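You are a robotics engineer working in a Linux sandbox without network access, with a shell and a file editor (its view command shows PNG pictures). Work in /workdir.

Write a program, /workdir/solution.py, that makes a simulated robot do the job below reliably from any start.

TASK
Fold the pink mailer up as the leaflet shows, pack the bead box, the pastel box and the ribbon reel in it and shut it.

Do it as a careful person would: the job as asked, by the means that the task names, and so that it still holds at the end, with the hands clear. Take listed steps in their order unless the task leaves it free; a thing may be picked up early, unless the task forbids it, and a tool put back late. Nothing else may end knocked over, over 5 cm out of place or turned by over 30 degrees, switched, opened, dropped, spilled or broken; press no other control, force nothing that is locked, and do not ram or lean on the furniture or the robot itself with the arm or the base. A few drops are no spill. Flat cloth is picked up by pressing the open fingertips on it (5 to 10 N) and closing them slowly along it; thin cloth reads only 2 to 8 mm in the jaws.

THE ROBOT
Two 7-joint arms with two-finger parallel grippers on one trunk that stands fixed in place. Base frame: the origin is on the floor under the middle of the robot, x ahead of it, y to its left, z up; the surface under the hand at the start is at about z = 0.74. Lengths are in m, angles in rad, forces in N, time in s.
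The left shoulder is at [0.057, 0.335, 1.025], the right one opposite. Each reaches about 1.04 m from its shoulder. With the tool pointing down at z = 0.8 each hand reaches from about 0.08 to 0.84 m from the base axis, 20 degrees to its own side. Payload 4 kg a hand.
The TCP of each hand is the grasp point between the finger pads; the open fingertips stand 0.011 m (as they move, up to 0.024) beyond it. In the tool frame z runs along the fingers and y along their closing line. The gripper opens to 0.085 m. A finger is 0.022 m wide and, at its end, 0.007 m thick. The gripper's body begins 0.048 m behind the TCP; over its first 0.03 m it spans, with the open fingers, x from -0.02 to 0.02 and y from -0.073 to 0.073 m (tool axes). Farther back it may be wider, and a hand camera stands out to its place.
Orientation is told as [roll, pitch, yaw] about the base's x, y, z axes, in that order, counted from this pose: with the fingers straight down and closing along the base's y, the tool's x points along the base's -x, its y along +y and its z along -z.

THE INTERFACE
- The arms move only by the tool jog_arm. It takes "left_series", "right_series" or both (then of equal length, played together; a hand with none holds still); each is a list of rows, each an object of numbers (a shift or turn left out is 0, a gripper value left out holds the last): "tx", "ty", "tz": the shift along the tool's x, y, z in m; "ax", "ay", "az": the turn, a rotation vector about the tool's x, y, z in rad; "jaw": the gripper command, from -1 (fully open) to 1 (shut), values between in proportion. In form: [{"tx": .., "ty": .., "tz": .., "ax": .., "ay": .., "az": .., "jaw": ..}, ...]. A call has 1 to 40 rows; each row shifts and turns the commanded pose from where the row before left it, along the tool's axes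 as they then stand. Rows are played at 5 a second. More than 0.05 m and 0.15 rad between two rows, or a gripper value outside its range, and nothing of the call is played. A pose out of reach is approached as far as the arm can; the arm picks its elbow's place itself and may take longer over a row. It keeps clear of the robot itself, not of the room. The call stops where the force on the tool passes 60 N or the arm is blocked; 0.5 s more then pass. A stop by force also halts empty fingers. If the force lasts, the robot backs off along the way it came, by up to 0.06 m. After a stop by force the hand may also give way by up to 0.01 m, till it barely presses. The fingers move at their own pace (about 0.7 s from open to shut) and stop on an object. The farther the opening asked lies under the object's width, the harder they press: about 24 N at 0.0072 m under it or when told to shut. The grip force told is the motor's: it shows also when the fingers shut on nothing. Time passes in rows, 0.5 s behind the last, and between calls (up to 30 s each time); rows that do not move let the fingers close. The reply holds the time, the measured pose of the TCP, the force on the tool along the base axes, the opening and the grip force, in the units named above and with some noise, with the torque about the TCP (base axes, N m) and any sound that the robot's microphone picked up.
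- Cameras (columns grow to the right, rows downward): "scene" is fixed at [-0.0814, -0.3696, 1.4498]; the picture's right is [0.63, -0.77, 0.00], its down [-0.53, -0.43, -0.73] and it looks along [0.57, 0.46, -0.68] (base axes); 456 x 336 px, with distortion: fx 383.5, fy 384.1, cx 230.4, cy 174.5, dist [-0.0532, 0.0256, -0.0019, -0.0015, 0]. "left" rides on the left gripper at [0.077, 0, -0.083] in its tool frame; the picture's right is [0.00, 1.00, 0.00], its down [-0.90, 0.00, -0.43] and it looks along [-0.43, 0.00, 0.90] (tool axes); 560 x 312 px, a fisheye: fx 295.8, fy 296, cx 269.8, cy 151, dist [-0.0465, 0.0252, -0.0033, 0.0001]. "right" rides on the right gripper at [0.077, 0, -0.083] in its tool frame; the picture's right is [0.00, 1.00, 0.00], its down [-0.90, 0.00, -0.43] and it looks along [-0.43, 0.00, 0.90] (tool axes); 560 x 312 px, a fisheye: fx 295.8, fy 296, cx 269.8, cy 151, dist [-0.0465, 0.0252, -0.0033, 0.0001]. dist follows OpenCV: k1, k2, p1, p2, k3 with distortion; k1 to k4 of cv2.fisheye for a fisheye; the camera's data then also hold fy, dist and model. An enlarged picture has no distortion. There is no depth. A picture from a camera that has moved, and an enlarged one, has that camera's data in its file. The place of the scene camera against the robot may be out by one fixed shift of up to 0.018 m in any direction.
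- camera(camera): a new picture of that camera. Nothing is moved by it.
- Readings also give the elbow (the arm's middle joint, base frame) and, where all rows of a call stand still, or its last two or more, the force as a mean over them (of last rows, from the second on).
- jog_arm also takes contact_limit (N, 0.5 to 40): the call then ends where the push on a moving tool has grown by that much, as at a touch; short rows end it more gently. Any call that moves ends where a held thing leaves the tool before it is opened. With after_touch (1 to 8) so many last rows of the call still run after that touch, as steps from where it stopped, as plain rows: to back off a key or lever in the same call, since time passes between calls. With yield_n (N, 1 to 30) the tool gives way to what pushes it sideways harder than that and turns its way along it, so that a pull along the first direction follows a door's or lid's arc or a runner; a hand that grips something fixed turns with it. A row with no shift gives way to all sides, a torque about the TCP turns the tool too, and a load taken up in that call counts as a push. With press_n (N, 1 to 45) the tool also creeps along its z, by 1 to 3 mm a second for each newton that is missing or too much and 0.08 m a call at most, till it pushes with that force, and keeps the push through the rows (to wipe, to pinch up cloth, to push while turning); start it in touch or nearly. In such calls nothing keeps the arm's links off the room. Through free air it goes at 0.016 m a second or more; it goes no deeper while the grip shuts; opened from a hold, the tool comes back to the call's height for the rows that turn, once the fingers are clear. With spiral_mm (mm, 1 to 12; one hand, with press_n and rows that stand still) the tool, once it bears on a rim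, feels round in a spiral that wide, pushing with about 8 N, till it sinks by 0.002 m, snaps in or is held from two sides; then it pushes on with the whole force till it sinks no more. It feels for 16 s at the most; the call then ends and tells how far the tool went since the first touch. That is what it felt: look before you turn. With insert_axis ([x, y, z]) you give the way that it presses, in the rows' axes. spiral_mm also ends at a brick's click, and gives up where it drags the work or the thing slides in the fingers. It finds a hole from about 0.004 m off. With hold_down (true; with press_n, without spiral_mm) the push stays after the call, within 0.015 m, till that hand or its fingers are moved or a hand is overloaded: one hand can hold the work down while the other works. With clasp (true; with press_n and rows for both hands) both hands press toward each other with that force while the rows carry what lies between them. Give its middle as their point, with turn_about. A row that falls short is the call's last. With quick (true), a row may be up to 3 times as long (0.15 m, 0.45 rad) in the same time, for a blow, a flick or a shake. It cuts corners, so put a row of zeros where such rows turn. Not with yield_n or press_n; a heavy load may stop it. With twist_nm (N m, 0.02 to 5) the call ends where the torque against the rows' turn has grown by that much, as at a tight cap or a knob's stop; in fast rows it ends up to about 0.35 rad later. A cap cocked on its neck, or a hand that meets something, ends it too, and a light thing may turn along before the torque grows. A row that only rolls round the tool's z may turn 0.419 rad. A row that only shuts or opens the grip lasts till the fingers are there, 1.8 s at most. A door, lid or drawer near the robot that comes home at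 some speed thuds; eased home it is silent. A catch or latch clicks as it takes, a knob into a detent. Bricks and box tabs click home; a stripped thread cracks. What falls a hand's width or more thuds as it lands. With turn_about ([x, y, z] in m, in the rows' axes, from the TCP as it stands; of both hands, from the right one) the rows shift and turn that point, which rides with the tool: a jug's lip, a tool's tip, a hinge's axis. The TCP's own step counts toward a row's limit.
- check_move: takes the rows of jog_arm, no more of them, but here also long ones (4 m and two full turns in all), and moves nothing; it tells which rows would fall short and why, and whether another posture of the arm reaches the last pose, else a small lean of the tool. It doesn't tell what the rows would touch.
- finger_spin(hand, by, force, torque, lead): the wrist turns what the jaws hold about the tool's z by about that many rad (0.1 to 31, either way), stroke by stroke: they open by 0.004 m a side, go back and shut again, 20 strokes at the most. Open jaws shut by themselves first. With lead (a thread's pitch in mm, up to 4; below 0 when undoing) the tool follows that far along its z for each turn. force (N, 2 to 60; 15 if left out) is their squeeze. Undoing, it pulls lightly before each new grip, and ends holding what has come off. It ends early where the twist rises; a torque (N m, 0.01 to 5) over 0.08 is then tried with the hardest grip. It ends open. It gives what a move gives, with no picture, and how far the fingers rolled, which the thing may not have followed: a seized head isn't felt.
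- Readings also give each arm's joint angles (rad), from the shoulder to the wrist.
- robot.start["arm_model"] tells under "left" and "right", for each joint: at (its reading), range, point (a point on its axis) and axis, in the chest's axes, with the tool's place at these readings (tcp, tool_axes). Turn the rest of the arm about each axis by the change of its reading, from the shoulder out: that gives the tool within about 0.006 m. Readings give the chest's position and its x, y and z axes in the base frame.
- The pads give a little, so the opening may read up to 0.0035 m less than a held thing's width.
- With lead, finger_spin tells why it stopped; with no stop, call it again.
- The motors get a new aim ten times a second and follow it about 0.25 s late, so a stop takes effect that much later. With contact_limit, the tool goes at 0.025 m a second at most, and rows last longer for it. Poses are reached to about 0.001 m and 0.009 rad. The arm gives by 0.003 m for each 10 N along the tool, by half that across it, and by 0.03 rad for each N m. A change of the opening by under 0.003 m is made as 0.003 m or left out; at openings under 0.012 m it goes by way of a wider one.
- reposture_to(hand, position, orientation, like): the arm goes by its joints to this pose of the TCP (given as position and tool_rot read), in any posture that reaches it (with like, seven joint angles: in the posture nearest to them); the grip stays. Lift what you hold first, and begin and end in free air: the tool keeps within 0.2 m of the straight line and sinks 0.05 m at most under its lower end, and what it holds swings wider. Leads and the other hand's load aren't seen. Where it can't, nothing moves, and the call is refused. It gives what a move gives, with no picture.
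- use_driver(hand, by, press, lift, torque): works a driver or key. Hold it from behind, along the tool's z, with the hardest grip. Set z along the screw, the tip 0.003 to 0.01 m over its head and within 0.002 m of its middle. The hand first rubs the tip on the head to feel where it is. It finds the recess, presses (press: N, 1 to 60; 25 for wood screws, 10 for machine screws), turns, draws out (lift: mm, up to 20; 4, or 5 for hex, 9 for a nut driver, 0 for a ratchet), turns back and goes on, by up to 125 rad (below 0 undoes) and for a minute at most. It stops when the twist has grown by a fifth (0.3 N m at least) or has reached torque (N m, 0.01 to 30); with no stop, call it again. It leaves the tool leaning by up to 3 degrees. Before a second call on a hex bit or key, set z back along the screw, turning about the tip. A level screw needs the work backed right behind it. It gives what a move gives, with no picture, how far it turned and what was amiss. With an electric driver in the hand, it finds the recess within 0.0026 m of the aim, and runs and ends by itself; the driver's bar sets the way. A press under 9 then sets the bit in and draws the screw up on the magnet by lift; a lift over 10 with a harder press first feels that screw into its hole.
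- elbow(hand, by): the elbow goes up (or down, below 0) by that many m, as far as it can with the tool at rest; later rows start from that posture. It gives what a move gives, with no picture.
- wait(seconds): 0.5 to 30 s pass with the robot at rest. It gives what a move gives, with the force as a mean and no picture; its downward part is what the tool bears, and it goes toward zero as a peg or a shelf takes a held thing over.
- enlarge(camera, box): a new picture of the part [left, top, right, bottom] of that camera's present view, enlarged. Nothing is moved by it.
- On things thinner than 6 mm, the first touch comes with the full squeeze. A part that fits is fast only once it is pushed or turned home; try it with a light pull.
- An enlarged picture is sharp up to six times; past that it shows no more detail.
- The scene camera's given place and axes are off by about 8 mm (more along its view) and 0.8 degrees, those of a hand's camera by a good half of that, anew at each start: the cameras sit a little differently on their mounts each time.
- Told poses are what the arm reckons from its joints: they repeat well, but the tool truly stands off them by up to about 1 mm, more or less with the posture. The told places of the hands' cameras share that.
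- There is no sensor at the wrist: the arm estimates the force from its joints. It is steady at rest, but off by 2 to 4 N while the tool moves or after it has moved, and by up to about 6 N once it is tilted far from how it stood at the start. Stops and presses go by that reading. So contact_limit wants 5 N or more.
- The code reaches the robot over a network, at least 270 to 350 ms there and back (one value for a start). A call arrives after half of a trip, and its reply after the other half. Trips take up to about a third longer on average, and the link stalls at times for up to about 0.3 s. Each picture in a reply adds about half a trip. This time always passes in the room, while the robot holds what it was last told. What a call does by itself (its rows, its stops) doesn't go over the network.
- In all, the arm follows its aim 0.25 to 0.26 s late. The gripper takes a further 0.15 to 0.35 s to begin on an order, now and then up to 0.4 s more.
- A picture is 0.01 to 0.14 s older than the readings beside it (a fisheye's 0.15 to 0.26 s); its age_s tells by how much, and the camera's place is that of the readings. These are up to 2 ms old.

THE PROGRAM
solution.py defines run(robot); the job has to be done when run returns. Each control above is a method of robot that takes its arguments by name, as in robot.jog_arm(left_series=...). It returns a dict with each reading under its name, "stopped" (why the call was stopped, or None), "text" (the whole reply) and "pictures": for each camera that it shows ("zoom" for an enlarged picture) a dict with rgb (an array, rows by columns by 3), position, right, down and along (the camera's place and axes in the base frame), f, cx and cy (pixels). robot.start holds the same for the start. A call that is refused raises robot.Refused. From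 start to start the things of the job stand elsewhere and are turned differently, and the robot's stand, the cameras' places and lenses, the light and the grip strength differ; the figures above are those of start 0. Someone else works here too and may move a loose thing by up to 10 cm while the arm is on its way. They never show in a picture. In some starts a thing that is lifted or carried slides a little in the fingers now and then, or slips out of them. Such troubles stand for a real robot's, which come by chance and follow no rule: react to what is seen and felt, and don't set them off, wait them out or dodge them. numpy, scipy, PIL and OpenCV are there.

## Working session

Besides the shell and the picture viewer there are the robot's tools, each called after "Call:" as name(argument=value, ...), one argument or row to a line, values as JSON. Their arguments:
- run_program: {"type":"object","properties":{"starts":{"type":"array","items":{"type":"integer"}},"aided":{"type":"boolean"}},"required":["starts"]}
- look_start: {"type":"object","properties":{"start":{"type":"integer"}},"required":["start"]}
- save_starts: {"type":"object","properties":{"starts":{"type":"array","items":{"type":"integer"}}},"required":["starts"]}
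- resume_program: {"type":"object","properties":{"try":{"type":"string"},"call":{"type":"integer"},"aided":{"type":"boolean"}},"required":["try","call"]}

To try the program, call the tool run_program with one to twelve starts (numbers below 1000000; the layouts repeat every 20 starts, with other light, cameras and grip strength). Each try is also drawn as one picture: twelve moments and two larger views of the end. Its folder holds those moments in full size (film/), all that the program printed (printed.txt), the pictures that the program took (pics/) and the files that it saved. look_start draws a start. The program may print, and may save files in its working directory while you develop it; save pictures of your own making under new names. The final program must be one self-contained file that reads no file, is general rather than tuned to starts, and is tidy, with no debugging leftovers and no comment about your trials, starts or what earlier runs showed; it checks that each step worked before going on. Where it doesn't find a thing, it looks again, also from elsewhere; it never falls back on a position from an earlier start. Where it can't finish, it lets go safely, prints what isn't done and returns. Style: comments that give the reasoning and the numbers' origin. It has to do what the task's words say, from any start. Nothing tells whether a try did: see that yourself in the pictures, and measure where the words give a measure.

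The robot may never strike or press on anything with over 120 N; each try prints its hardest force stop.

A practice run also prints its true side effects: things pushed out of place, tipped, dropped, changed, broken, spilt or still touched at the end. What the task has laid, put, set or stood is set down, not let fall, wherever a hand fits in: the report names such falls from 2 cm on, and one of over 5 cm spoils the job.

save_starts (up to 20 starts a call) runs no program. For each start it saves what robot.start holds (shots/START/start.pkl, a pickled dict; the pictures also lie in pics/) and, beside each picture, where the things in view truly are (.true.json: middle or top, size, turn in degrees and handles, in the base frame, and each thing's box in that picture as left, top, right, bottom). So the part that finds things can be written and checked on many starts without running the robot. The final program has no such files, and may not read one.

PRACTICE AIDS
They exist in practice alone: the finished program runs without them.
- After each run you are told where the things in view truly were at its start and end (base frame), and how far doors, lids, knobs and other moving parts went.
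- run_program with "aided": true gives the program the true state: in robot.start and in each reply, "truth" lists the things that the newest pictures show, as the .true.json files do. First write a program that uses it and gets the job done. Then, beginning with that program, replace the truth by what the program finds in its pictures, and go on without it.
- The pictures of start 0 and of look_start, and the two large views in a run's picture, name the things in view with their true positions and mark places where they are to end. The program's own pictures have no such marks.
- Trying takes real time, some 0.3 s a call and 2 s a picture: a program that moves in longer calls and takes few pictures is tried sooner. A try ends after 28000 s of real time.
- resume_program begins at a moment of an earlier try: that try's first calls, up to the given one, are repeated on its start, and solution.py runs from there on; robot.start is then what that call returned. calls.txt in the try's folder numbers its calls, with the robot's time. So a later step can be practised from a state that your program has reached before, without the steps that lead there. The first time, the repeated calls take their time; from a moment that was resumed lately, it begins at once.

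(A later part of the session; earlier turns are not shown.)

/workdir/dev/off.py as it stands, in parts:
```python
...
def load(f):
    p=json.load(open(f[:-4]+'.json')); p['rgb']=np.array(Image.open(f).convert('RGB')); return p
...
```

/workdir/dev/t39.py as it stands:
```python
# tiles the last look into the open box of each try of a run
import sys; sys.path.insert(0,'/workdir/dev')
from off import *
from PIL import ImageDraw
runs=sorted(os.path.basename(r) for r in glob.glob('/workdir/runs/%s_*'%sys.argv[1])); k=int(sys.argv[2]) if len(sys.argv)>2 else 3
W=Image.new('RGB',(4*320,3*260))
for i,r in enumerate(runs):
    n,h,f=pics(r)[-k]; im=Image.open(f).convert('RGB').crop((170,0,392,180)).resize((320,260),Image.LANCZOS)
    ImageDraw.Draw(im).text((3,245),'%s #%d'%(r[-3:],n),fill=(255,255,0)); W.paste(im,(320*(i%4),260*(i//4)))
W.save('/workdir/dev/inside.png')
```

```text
truly, at the start (base frame, m): pink mailer middle [0.395, 0.078, 0.741], turned -73.0 degrees; bead box middle [0.291, -0.147, 0.749], turned -56.0 degrees; pink mailer inside top [0.399, 0.079, 0.743], turned -73.0 degrees; pastel box middle [0.413, 0.37, 0.748], turned -97.0 degrees; ribbon reel middle [0.409, -0.231, 0.749], turned 136.0 degrees; pink mailer left lid wing middle [0.535, 0.232, 0.741], turned to 0.0 degrees (shut 90.0, open 0.0); pink mailer left back ear middle [0.445, 0.216, 0.741], turned to 0.0 degrees (shut 90.0, open 0.0); pink mailer lid middle [0.566, 0.131, 0.741], turned to -0.0 degrees (shut 90.0, open 0.0); pink mailer back wall middle [0.481, 0.105, 0.741], turned to -0.0 degrees (shut 90.0, open 0.0); pink mailer left outer wall middle [0.358, 0.198, 0.741], turned to -0.0 degrees (shut 90.0, open 0.0); pink mailer left wall top middle [0.347, 0.231, 0.741],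 turned to 0.0 degrees (shut 90.0, open 0.0); pink mailer tuck flap middle [0.648, 0.157, 0.741], turned to -0.0 degrees (shut 90.0, open 0.0); pink mailer left inner wall middle [0.337, 0.264, 0.741], turned to 0.0 degrees (shut 90.0, open 0.0); pink mailer right inner wall middle [0.452, -0.107, 0.741], turned to 0.0 degrees (shut 90.0, open 0.0); pink mailer right wall top middle [0.442, -0.074, 0.741], turned to 0.0 degrees (shut 90.0, open 0.0); pink mailer right lid wing middle [0.598, 0.031, 0.741], turned to 0.0 degrees (shut 90.0, open 0.0)
truly, at the end (base frame, m): pink mailer right wall top middle [0.449, -0.073, 0.804], turned to 92.1 degrees (shut 90.0, open 0.0); pink mailer left wall top middle [0.443, 0.107, 0.804], turned to 92.0 degrees (shut 90.0, open 0.0); pink mailer right outer wall middle [0.449, -0.077, 0.773], turned to 89.6 degrees (shut 90.0, open 0.0); pink mailer left outer wall middle [0.443, 0.11, 0.773], turned to 89.6 degrees (shut 90.0, open 0.0); pink mailer left front ear middle [0.41, 0.106, 0.772], turned to 89.5 degrees (shut 90.0, open 0.0); pink mailer right lid wing middle [0.449, -0.063, 0.779], turned to 95.2 degrees (shut 90.0, open 0.0); pink mailer right inner wall middle [0.449, -0.07, 0.773], turned to 87.2 degrees (shut 90.0, open 0.0); pink mailer left inner wall middle [0.443, 0.103, 0.773], turned to 87.3 degrees (shut 90.0, open 0.0); pink mailer left lid wing middle [0.444, 0.095, 0.78], turned to 99.1 degrees (shut 90.0, open 0.0); pink mailer lid middle [0.447, 0.017, 0.803], turned to 90.7 degrees (shut 90.0, open 0.0); pink mailer tuck flap middle [0.39, 0.015, 0.773], turned to 88.9 degrees (shut 90.0, open 0.0); pink mailer front wall middle [0.387, 0.015, 0.773], turned to 89.2 degrees (shut 90.0, open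 0.0); pink mailer back wall middle [0.505, 0.019, 0.773], turned to 91.2 degrees (shut 90.0, open 0.0); owl wing middle [0.488, -0.515, 0.745], turned -76.0 degrees; owl beak middle [0.596, -0.531, 0.745], turned -55.0 degrees; mailer leaflet middle [0.787, 0.02, 0.873], turned -90.0 degrees
truly, parts that move: pink mailer left lid wing turns from 90 (shut) to 0 (open) degrees: 0 at the start, 0 to 168.2 on the way, 99.1 at the end; pink mailer left back ear turns from 90 (shut) to 0 (open) degrees: 0 at the start, -36.6 to 161.4 on the way, 89.5 at the end; pink mailer lid turns from 90 (shut) to 0 (open) degrees: -0 at the start, -3.5 to 90.7 on the way, 90.7 at the end; pink mailer back wall turns from 90 (shut) to 0 (open) degrees: -0 at the start, -0 to 150.4 on the way, 91.2 at the end; pink mailer left outer wall turns from 90 (shut) to 0 (open) degrees: -0 at the start, -0 to 90.4 on the way, 89.6 at the end; pink mailer left wall top turns from 90 (shut) to 0 (open) degrees: 0 at the start, 0 to 99.6 on the way, 92 at the end; pink mailer tuck flap turns from 90 (shut) to 0 (open) degrees: -0 at the start, -0 to 109.8 on the way, 88.9 at the end; pink mailer left inner wall turns from 90 (shut) to 0 (open) degrees: 0 at the start, 0 to 107.1 on the way, 87.3 at the end
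The mailer is folded, packed and shut.

start 521: the program ran to its end; ended at 836 s after 370 calls; force stops 0; side effects: none; picture: runs/065_start521/film.png
truly, at the start (base frame, m): pink mailer middle [0.341, 0.018, 0.741], turned -92.0 degrees; bead box middle [0.488, -0.244, 0.749], turned -156.0 degrees; pink mailer inside top [0.345, 0.018, 0.743], turned -92.0 degrees; pastel box middle [0.445, 0.274, 0.748], turned -97.0 degrees; ribbon reel middle [0.58, -0.181, 0.749], turned 131.0 degrees; pink mailer left back ear middle [0.434, 0.132, 0.741], turned to 0.0 degrees (shut 90.0, open 0.0); pink mailer left lid wing middle [0.524, 0.118, 0.741], turned to 0.0 degrees (shut 90.0, open 0.0); pink mailer left inner wall middle [0.347, 0.212, 0.741], turned to 0.0 degrees (shut 90.0, open 0.0); pink mailer left wall top middle [0.346, 0.178, 0.741], turned to 0.0 degrees (shut 90.0, open 0.0); pink mailer left outer wall middle [0.345, 0.143, 0.741], turned to -0.0 degrees (shut 90.0, open 0.0); pink mailer right inner wall middle [0.336, -0.176, 0.741], turned to 0.0 degrees (shut 90.0, open 0.0); pink mailer right back ear middle [0.427, -0.101, 0.741], turned to 0.0 degrees (shut 90.0, open 0.0); pink mailer right wall top middle [0.337, -0.142, 0.741], turned to 0.0 degrees (shut 90.0, open 0.0); pink mailer right lid wing middle [0.519, -0.092, 0.741], turned to 0.0 degrees (shut 90.0, open 0.0); owl wing middle [0.538, -0.465, 0.745], turned -76.0 degrees; pink mailer lid middle [0.521, 0.013, 0.741], turned to -0.0 degrees (shut 90.0, open 0.0)
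truly, at the end (base frame, m): pink mailer right wall top middle [0.462, -0.072, 0.804], turned to 91.4 degrees (shut 90.0, open 0.0); pink mailer left wall top middle [0.463, 0.108, 0.804], turned to 92.8 degrees (shut 90.0, open 0.0); pink mailer right outer wall middle [0.462, -0.076, 0.773], turned to 89.6 degrees (shut 90.0, open 0.0); pink mailer left outer wall middle [0.463, 0.111, 0.773], turned to 89.6 degrees (shut 90.0, open 0.0); pink mailer left front ear middle [0.429, 0.108, 0.772], turned to 89.5 degrees (shut 90.0, open 0.0); pink mailer right inner wall middle [0.462, -0.069, 0.773], turned to 87.9 degrees (shut 90.0, open 0.0); pink mailer right lid wing middle [0.463, -0.062, 0.779], turned to 96.2 degrees (shut 90.0, open 0.0); pink mailer left inner wall middle [0.463, 0.104, 0.773], turned to 86.6 degrees (shut 90.0, open 0.0); pink mailer lid middle [0.463, 0.018, 0.802], turned to 91.2 degrees (shut 90.0, open 0.0); pink mailer front wall middle [0.403, 0.018, 0.773], turned to 89.3 degrees (shut 90.0, open 0.0); pink mailer tuck flap middle [0.406, 0.018, 0.772], turned to 88.4 degrees (shut 90.0, open 0.0); pink mailer back wall middle [0.521, 0.018, 0.773], turned to 91.1 degrees (shut 90.0, open 0.0); owl wing middle [0.538, -0.465, 0.745], turned -76.0 degrees; owl beak middle [0.646, -0.481, 0.745], turned -55.0 degrees; owl belly middle [0.498, -0.565, 0.745], turned -114.0 degrees; mailer leaflet middle [0.827, 0.044, 0.873], turned -89.0 degrees
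truly, parts that move: pink mailer left back ear turns from 90 (shut) to 0 (open) degrees: 0 at the start, -48.4 to 158.9 on the way, 89.5 at the end; pink mailer left lid wing turns from 90 (shut) to 0 (open) degrees: 0 at the start, 0 to 164 on the way, 96.7 at the end; pink mailer left inner wall turns from 90 (shut) to 0 (open) degrees: 0 at the start, 0 to 110.3 on the way, 86.6 at the end; pink mailer left wall top turns from 90 (shut) to 0 (open) degrees: 0 at the start, 0 to 99.5 on the way, 92.8 at the end; pink mailer left outer wall turns from 90 (shut) to 0 (open) degrees: -0 at the start, -0 to 90.4 on the way, 89.6 at the end; pink mailer right inner wall turns from 90 (shut) to 0 (open) degrees: 0 at the start, 0 to 108.3 on the way, 87.9 at the end; pink mailer right back ear turns from 90 (shut) to 0 (open) degrees: 0 at the start, -48.4 to 158.9 on the way, 89.5 at the end; pink mailer right wall top turns from 90 (shut) to 0 (open) degrees: 0 at the start, 0 to 99.4 on the way, 91.4 at the end
The mailer is folded, packed and shut.

start 522: the program ran to its end; ended at 783 s after 352 calls; force stops 0; side effects: none; picture: runs/065_start522/film.png
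truly, at the start (base frame, m): pink mailer middle [0.412, -0.026, 0.741], turned -113.0 degrees; bead box middle [0.517, -0.326, 0.749], turned 83.0 degrees; pink mailer inside top [0.416, -0.028, 0.743], turned -113.0 degrees; pastel box middle [0.51, 0.293, 0.748], turned 12.0 degrees; ribbon reel middle [0.436, -0.28, 0.749], turned -162.0 degrees; owl wing middle [0.538, -0.515, 0.745], turned -76.0 degrees; pink mailer right lid wing middle [0.538, -0.193, 0.741], turned to 0.0 degrees (shut 90.0, open 0.0); pink mailer left wall top middle [0.473, 0.121, 0.741], turned to 0.0 degrees (shut 90.0, open 0.0); pink mailer left inner wall middle [0.486, 0.153, 0.741], turned to 0.0 degrees (shut 90.0, open 0.0); pink mailer left outer wall middle [0.46, 0.089, 0.741], turned to -0.0 degrees (shut 90.0, open 0.0); pink mailer left front ear middle [0.374, 0.115, 0.741], turned to -0.0 degrees (shut 90.0, open 0.0); owl beak middle [0.646, -0.531, 0.745], turned -55.0 degrees; pink mailer right back ear middle [0.45, -0.168, 0.741], turned to 0.0 degrees (shut 90.0, open 0.0); owl belly middle [0.498, -0.615, 0.745], turned -114.0 degrees; pink mailer right inner wall middle [0.337, -0.206, 0.741], turned to 0.0 degrees (shut 90.0, open 0.0); pink mailer left back ear middle [0.539, 0.047, 0.741], turned to 0.0 degrees (shut 90.0, open 0.0)
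truly, at the end (base frame, m): pink mailer right wall top middle [0.456, -0.097, 0.804], turned to 92.3 degrees (shut 90.0, open 0.0); pink mailer left wall top middle [0.458, 0.083, 0.804], turned to 92.7 degrees (shut 90.0, open 0.0); pink mailer right outer wall middle [0.456, -0.1, 0.773], turned to 89.6 degrees (shut 90.0, open 0.0); pink mailer left outer wall middle [0.458, 0.087, 0.773], turned to 89.6 degrees (shut 90.0, open 0.0); pink mailer left front ear middle [0.425, 0.084, 0.772], turned to 89.5 degrees (shut 90.0, open 0.0); pink mailer right inner wall middle [0.456, -0.093, 0.773], turned to 87.0 degrees (shut 90.0, open 0.0); pink mailer right lid wing middle [0.456, -0.087, 0.779], turned to 95.9 degrees (shut 90.0, open 0.0); pink mailer left inner wall middle [0.458, 0.079, 0.773], turned to 86.6 degrees (shut 90.0, open 0.0); pink mailer lid middle [0.457, -0.007, 0.802], turned to 91.0 degrees (shut 90.0, open 0.0); pink mailer front wall middle [0.397, -0.006, 0.773], turned to 89.2 degrees (shut 90.0, open 0.0); pink mailer tuck flap middle [0.4, -0.006, 0.772], turned to 88.6 degrees (shut 90.0, open 0.0); pink mailer back wall middle [0.515, -0.007, 0.773], turned to 91.2 degrees (shut 90.0, open 0.0); owl wing middle [0.538, -0.515, 0.745], turned -76.0 degrees; owl beak middle [0.646, -0.531, 0.745], turned -55.0 degrees
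truly, parts that move: pink mailer right lid wing turns from 90 (shut) to 0 (open) degrees: 0 at the start, 0 to 162.5 on the way, 95.9 at the end; pink mailer left wall top turns from 90 (shut) to 0 (open) degrees: 0 at the start, -0.1 to 98.4 on the way, 92.7 at the end; pink mailer left inner wall turns from 90 (shut) to 0 (open) degrees: 0 at the start, 0 to 109.8 on the way, 86.6 at the end; pink mailer left outer wall turns from 90 (shut) to 0 (open) degrees: -0 at the start, -0 to 90.4 on the way, 89.6 at the end; pink mailer left front ear turns from 90 (shut) to 0 (open) degrees: -0 at the start, -7.1 to 163.7 on the way, 89.5 at the end; pink mailer right back ear turns from 90 (shut) to 0 (open) degrees: 0 at the start, -47.4 to 159 on the way, 89.5 at the end; pink mailer right inner wall turns from 90 (shut) to 0 (open) degrees: 0 at the start, 0 to 109.7 on the way, 87 at the end; pink mailer left back ear turns from 90 (shut) to 0 (open) degrees: 0 at the start, -47.4 to 156.3 on the way, 89.5 at the end
The mailer is folded, packed and shut.

start 523: the program ran to its end; ended at 821 s after 385 calls; force stops 0; side effects: none; picture: runs/065_start523/film.png
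truly, at the start (base frame, m): pink mailer middle [0.367, -0.047, 0.741], turned -91.0 degrees; bead box middle [0.429, -0.339, 0.749], turned -127.0 degrees; pink mailer inside top [0.371, -0.047, 0.743], turned -91.0 degrees; pastel box middle [0.508, 0.242, 0.748], turned 124.0 degrees; ribbon reel middle [0.54, -0.253, 0.749], turned -97.0 degrees; pink mailer left outer wall middle [0.369, 0.078, 0.741], turned to -0.0 degrees (shut 90.0, open 0.0); pink mailer left wall top middle [0.37, 0.113, 0.741], turned to 0.0 degrees (shut 90.0, open 0.0); pink mailer left back ear middle [0.458, 0.067, 0.741], turned to 0.0 degrees (shut 90.0, open 0.0); pink mailer left front ear middle [0.28, 0.071, 0.741], turned to -0.0 degrees (shut 90.0, open 0.0); pink mailer left inner wall middle [0.371, 0.147, 0.741], turned to 0.0 degrees (shut 90.0, open 0.0); pink mailer back wall middle [0.458, -0.049, 0.741], turned to -0.0 degrees (shut 90.0, open 0.0); pink mailer front wall middle [0.277, -0.045, 0.741], turned to 0.0 degrees (shut 90.0, open 0.0); pink mailer right inner wall middle [0.363, -0.241, 0.741], turned to 0.0 degrees (shut 90.0, open 0.0); pink mailer right wall top middle [0.364, -0.207, 0.741], turned to 0.0 degrees (shut 90.0, open 0.0); pink mailer left lid wing middle [0.549, 0.055, 0.741], turned to 0.0 degrees (shut 90.0, open 0.0); pink mailer right back ear middle [0.454, -0.165, 0.741], turned to 0.0 degrees (shut 90.0, open 0.0)
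truly, at the end (base frame, m): pink mailer right wall top middle [0.457, -0.084, 0.804], turned to 92.2 degrees (shut 90.0, open 0.0); pink mailer left wall top middle [0.46, 0.096, 0.804], turned to 92.6 degrees (shut 90.0, open 0.0); pink mailer right outer wall middle [0.457, -0.088, 0.773], turned to 89.6 degrees (shut 90.0, open 0.0); pink mailer left outer wall middle [0.46, 0.099, 0.773], turned to 89.6 degrees (shut 90.0, open 0.0); pink mailer left front ear middle [0.427, 0.097, 0.772], turned to 89.5 degrees (shut 90.0, open 0.0); pink mailer right lid wing middle [0.458, -0.074, 0.779], turned to 96.3 degrees (shut 90.0, open 0.0); pink mailer right inner wall middle [0.457, -0.081, 0.773], turned to 87.1 degrees (shut 90.0, open 0.0); pink mailer left inner wall middle [0.46, 0.092, 0.773], turned to 86.8 degrees (shut 90.0, open 0.0); pink mailer lid middle [0.459, 0.006, 0.803], turned to 90.8 degrees (shut 90.0, open 0.0); pink mailer tuck flap middle [0.402, 0.007, 0.773], turned to 88.8 degrees (shut 90.0, open 0.0); pink mailer front wall middle [0.399, 0.007, 0.773], turned to 89.3 degrees (shut 90.0, open 0.0); pink mailer back wall middle [0.517, 0.005, 0.773], turned to 91.1 degrees (shut 90.0, open 0.0); mailer leaflet middle [0.777, -0.053, 0.873], turned -92.0 degrees; owl wing middle [0.488, -0.565, 0.745], turned -76.0 degrees; teal t-shirt middle [0.434, 0.611, 0.763], its own corners (two of the hem, then the upper outer ends) [[0.353, 0.569, 0.742], [0.436, 0.531, 0.755], [0.51, 0.541, 0.751], [0.373, 0.7, 0.741]], the middle of its top edge [0.545, 0.608, 0.754], 24% lying open; owl beak middle [0.596, -0.581, 0.745], turned -55.0 degrees
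truly, parts that move: pink mailer left outer wall turns from 90 (shut) to 0 (open) degrees: -0 at the start, -0 to 90.4 on the way, 89.6 at the end; pink mailer left wall top turns from 90 (shut) to 0 (open) degrees: 0 at the start, 0 to 99.7 on the way, 92.6 at the end; pink mailer left back ear turns from 90 (shut) to 0 (open) degrees: 0 at the start, -46.4 to 158.9 on the way, 89.5 at the end; pink mailer left front ear turns from 90 (shut) to 0 (open) degrees: -0 at the start, -5.5 to 165.3 on the way, 89.5 at the end; pink mailer left inner wall turns from 90 (shut) to 0 (open) degrees: 0 at the start, 0 to 109.4 on the way, 86.8 at the end; pink mailer back wall turns from 90 (shut) to 0 (open) degrees: -0 at the start, -0 to 153 on the way, 91.1 at the end; pink mailer front wall turns from 90 (shut) to 0 (open) degrees: 0 at the start, 0 to 137.5 on the way, 89.3 at the end; pink mailer right inner wall turns from 90 (shut) to 0 (open) degrees: 0 at the start, 0 to 109.4 on the way, 87.1 at the end
Trouble with packing the bead box: the bead box is not square between the fingers.
The mailer is folded, packed and shut.
```

```bash
cd /workdir; python3 dev/t39.py 065 3; cmp solution.py dev/final_v6.py && echo same; python3 - <<'E'
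from PIL import Image, ImageDraw
o=Image.new('RGB',(4*400,3*280))
for k,s in enumerate(range(512,524)):
    im=Image.open(f'/workdir/runs/065_start{s}/film.png').convert('RGB')
    c=im.crop((984,400,1256,600)).resize((400,280),Image.LANCZOS)
    ImageDraw.Draw(c).text((340,4),str(s),fill=(255,255,0))
    o.paste(c,((k%4)*400,(k//4)*280))
o.save('/workdir/dev/b.png')
E
```

```text
same
```

View /workdir/dev/inside.png

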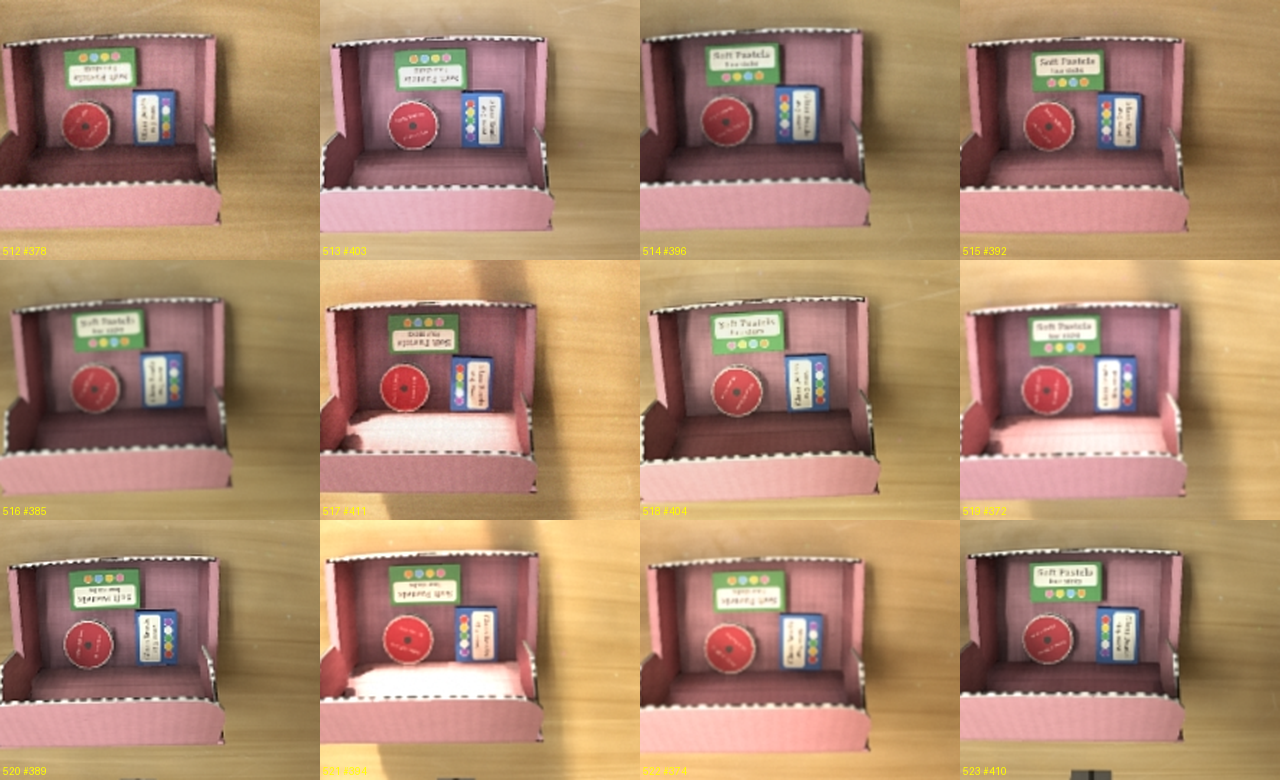

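View /workdir/dev/b.png

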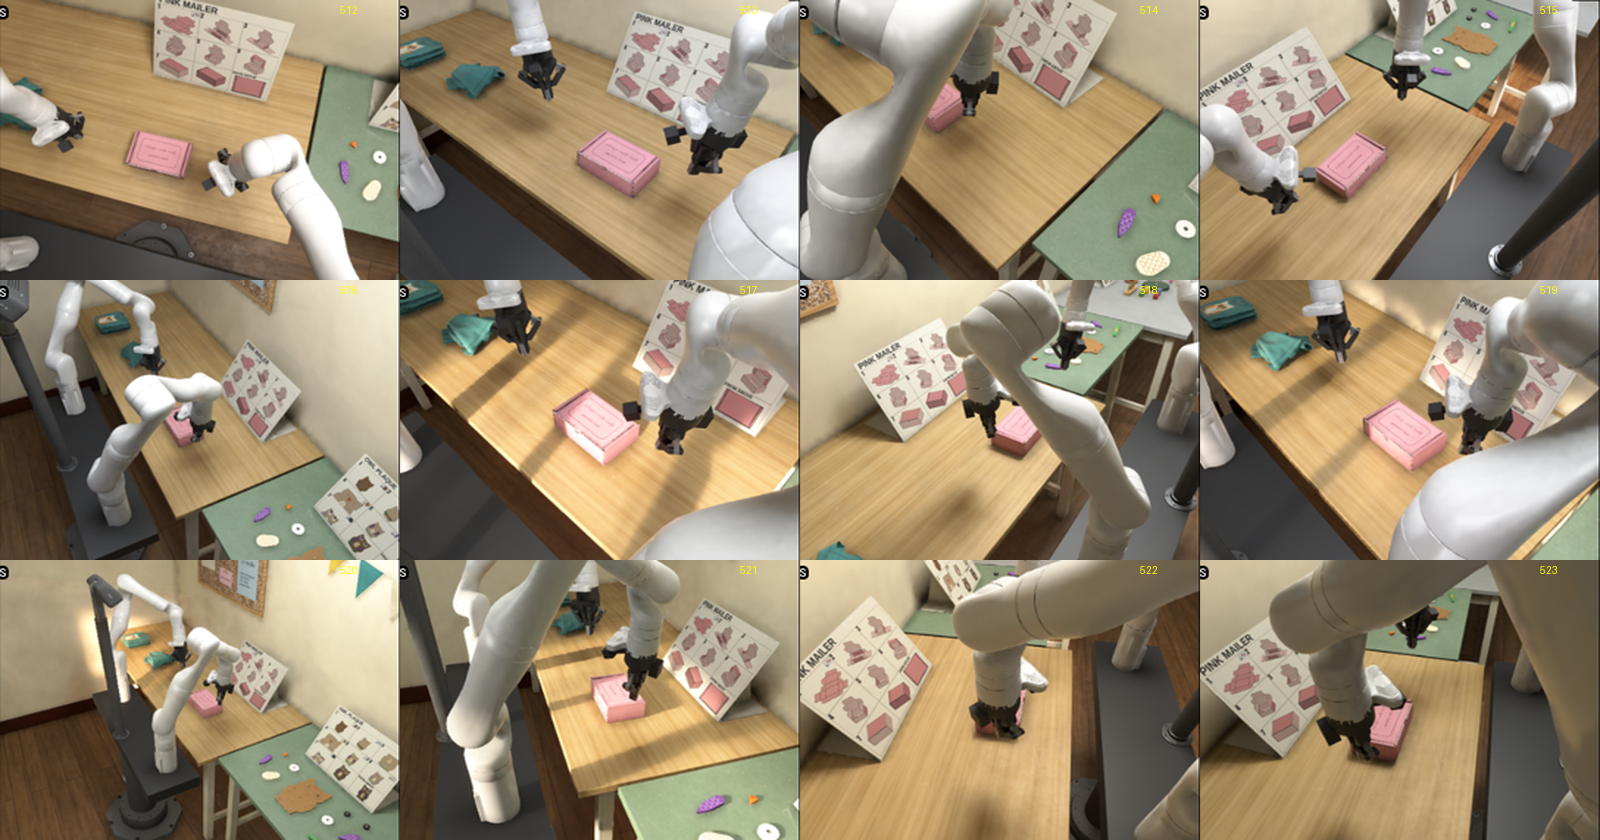

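```bash
cd /workdir; python3 - <<'E'
import glob,re,json,numpy as np,cv2
from PIL import Image
num=lambda n:int(re.findall(r'(\d+)_',n.split('/')[-1])[0])
# position of the blue box on the table in every hand-camera picture (rough, colour only)
for s in (513,514,515,516,518,523):
    out=[]
    for f in sorted(glob.glob(f'runs/065_start{s}/pics/*_right.png'),key=num):
        c=json.load(open(f[:-4]+'.json')); im=np.array(Image.open(f).convert('RGB')).astype(float)
        if num(f)<250 or c['position'][2]>1.02: continue
        r,g,b=im[...,0],im[...,1],im[...,2]
        m=((b>1.45*r)&(b>1.15*g)&(b>60)).astype(np.uint8)
        m=cv2.morphologyEx(m,cv2.MORPH_CLOSE,np.ones((9,9)))
        n,l,st,ce=cv2.connectedComponentsWithStats(m)
        if n<2 or st[1:,4].max()<250: continue
        k=1+st[1:,4].argmax(); pts=np.argwhere(l==k)[:,::-1].astype(np.float32)
        (u,v),_,_=cv2.minAreaRect(pts)
        K=np.array([[c['f'],0,c['cx']],[0,c['fy'],c['cy']],[0,0,1]])
        x,y=cv2.fisheye.undistortPoints(np.array([[[u,v]]]),K,np.array(c['dist'],float))[0,0]
        d=np.array(c['right'])*x+np.array(c['down'])*y+np.array(c['along']); p=np.array(c['position'])
        q=p+d*(0.755-p[2])/d[2]
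        out.append('%d:(%.0f,%.0f)'%(num(f),q[0]*1e3,q[1]*1e3))
    print(s,' '.join(out[:5]))
E
```

```text
513 257:(388,-295)
514 
515 
516 
518 
523 253:(430,-342) 265:(503,-341)
```

```bash
cd /workdir; python3 - <<'E'
import glob,re,json,numpy as np
from PIL import Image, ImageDraw
num=lambda n:int(re.findall(r'(\d+)_',n.split('/')[-1])[0])
rows=[]
for s in (513,514,515,516,518,523):
    sel=[]
    for f in sorted(glob.glob(f'runs/065_start{s}/pics/*_right.png'),key=num):
        c=json.load(open(f[:-4]+'.json'))
        if num(f)>200 and c['position'][2]<0.98 and c['position'][1]<-0.15: sel.append((f,c))
    rows.append((s,sel[:2]))
    print(s,[(num(f),np.round(np.array(c['position'])*1e3).tolist()) for f,c in sel[:3]])
o=Image.new('RGB',(4*350,3*195))
for i,(s,sel) in enumerate(rows):
    for j,(f,c) in enumerate(sel):
        p=Image.open(f).convert('RGB').resize((350,195)); ImageDraw.Draw(p).text((4,4),f'{s} #{num(f)}',fill=(255,255,0)); k=2*i+j
        o.paste(p,((k%4)*350,(k//4)*195))
o.save('dev/a.png')
E
```

```text
513 [(247, [374.0, -293.0, 942.0]), (257, [420.0, -254.0, 943.0]), (340, [471.0, -246.0, 942.0])]
514 [(233, [701.0, -352.0, 942.0]), (245, [619.0, -396.0, 941.0]), (331, [368.0, -370.0, 942.0])]
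515 [(216, [581.0, -185.0, 942.0]), (228, [551.0, -232.0, 942.0]), (329, [355.0, -262.0, 941.0])]
516 [(215, [444.0, -326.0, 943.0]), (227, [515.0, -347.0, 943.0]), (319, [604.0, -257.0, 941.0])]
518 [(225, [620.0, -304.0, 942.0]), (237, [620.0, -215.0, 943.0])]
523 [(253, [462.0, -301.0, 942.0]), (265, [542.0, -306.0, 942.0]), (348, [497.0, -227.0, 942.0])]
```

View /workdir/dev/a.png

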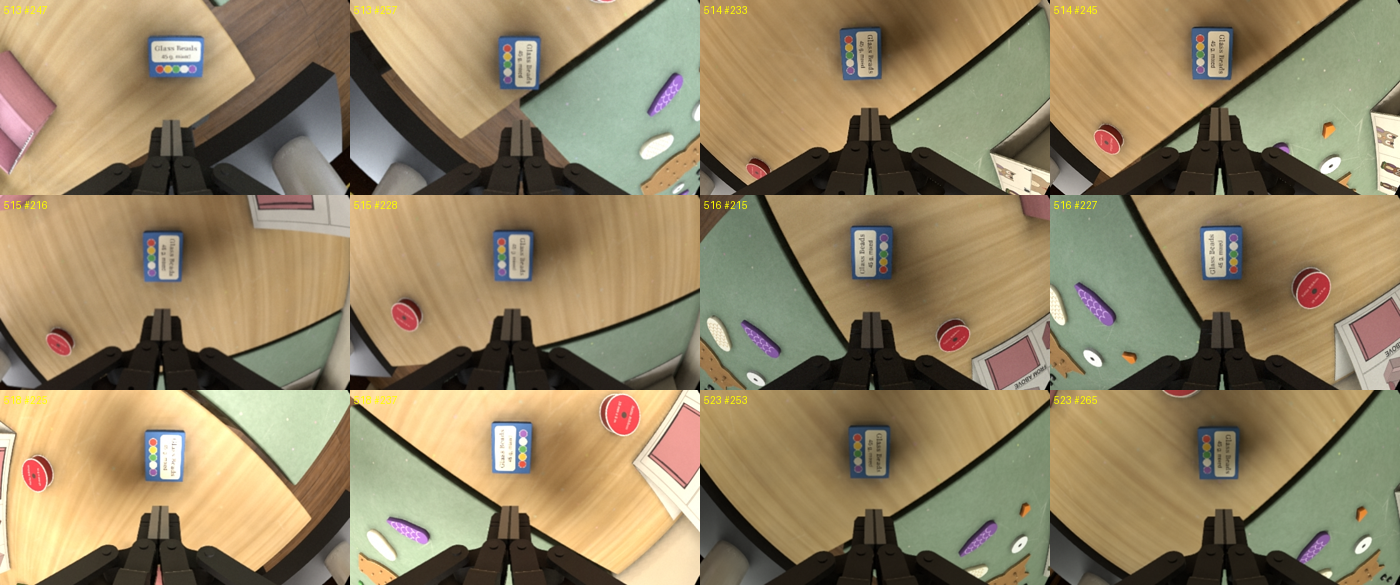

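```bash
cd /workdir; cmp solution.py dev/final_v6.py && cmp solution.py runs/065_start523/solution.py && echo "solution.py is the version that was run"; grep -n -i "trial\|debug\|todo\|start [0-9]\|run [0-9]\|pickle\|open(\|truth\|imwrite\|\.save" solution.py; grep -n "print(" solution.py; awk 'length>150' solution.py | wc -l; cat runs/06[15]_start*/printed.txt | sort | uniq -c
```

```text
solution.py is the version that was run
1766:                print("Trouble with %s: %s." % (what, trouble))
1831:            print("Giving up: %s." % trouble)
1832:            print("Not done: %s." % ", ".join([what] + [step[0] for step in steps]))
1837:            print("The mailer is folded, packed and shut.")
0
     24 The mailer is folded, packed and shut.
      2 Trouble with packing the bead box: a finger came down on something.
      4 Trouble with packing the bead box: the bead box is not square between the fingers.
      1 Trouble with packing the pastel box: the left hand has lost its hold.
      1 Trouble with packing the ribbon reel: the ribbon reel is not square between the fingers.
      2 Trouble with packing the ribbon reel: the right hand has lost its hold.
      1 Trouble with the back wall: the right hand has lost its hold.
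      1 Trouble with the front wall: a move was stopped: stopped in row 11 (right hand): the force on the tool passed its limit at 60 N (the readings are from after the stop); the commanded pose is now the measured one.
      1 Trouble with the front wall: the front wall's edge slips off the finger.
      1 Trouble with the right ears: the left hand has lost its hold.
```

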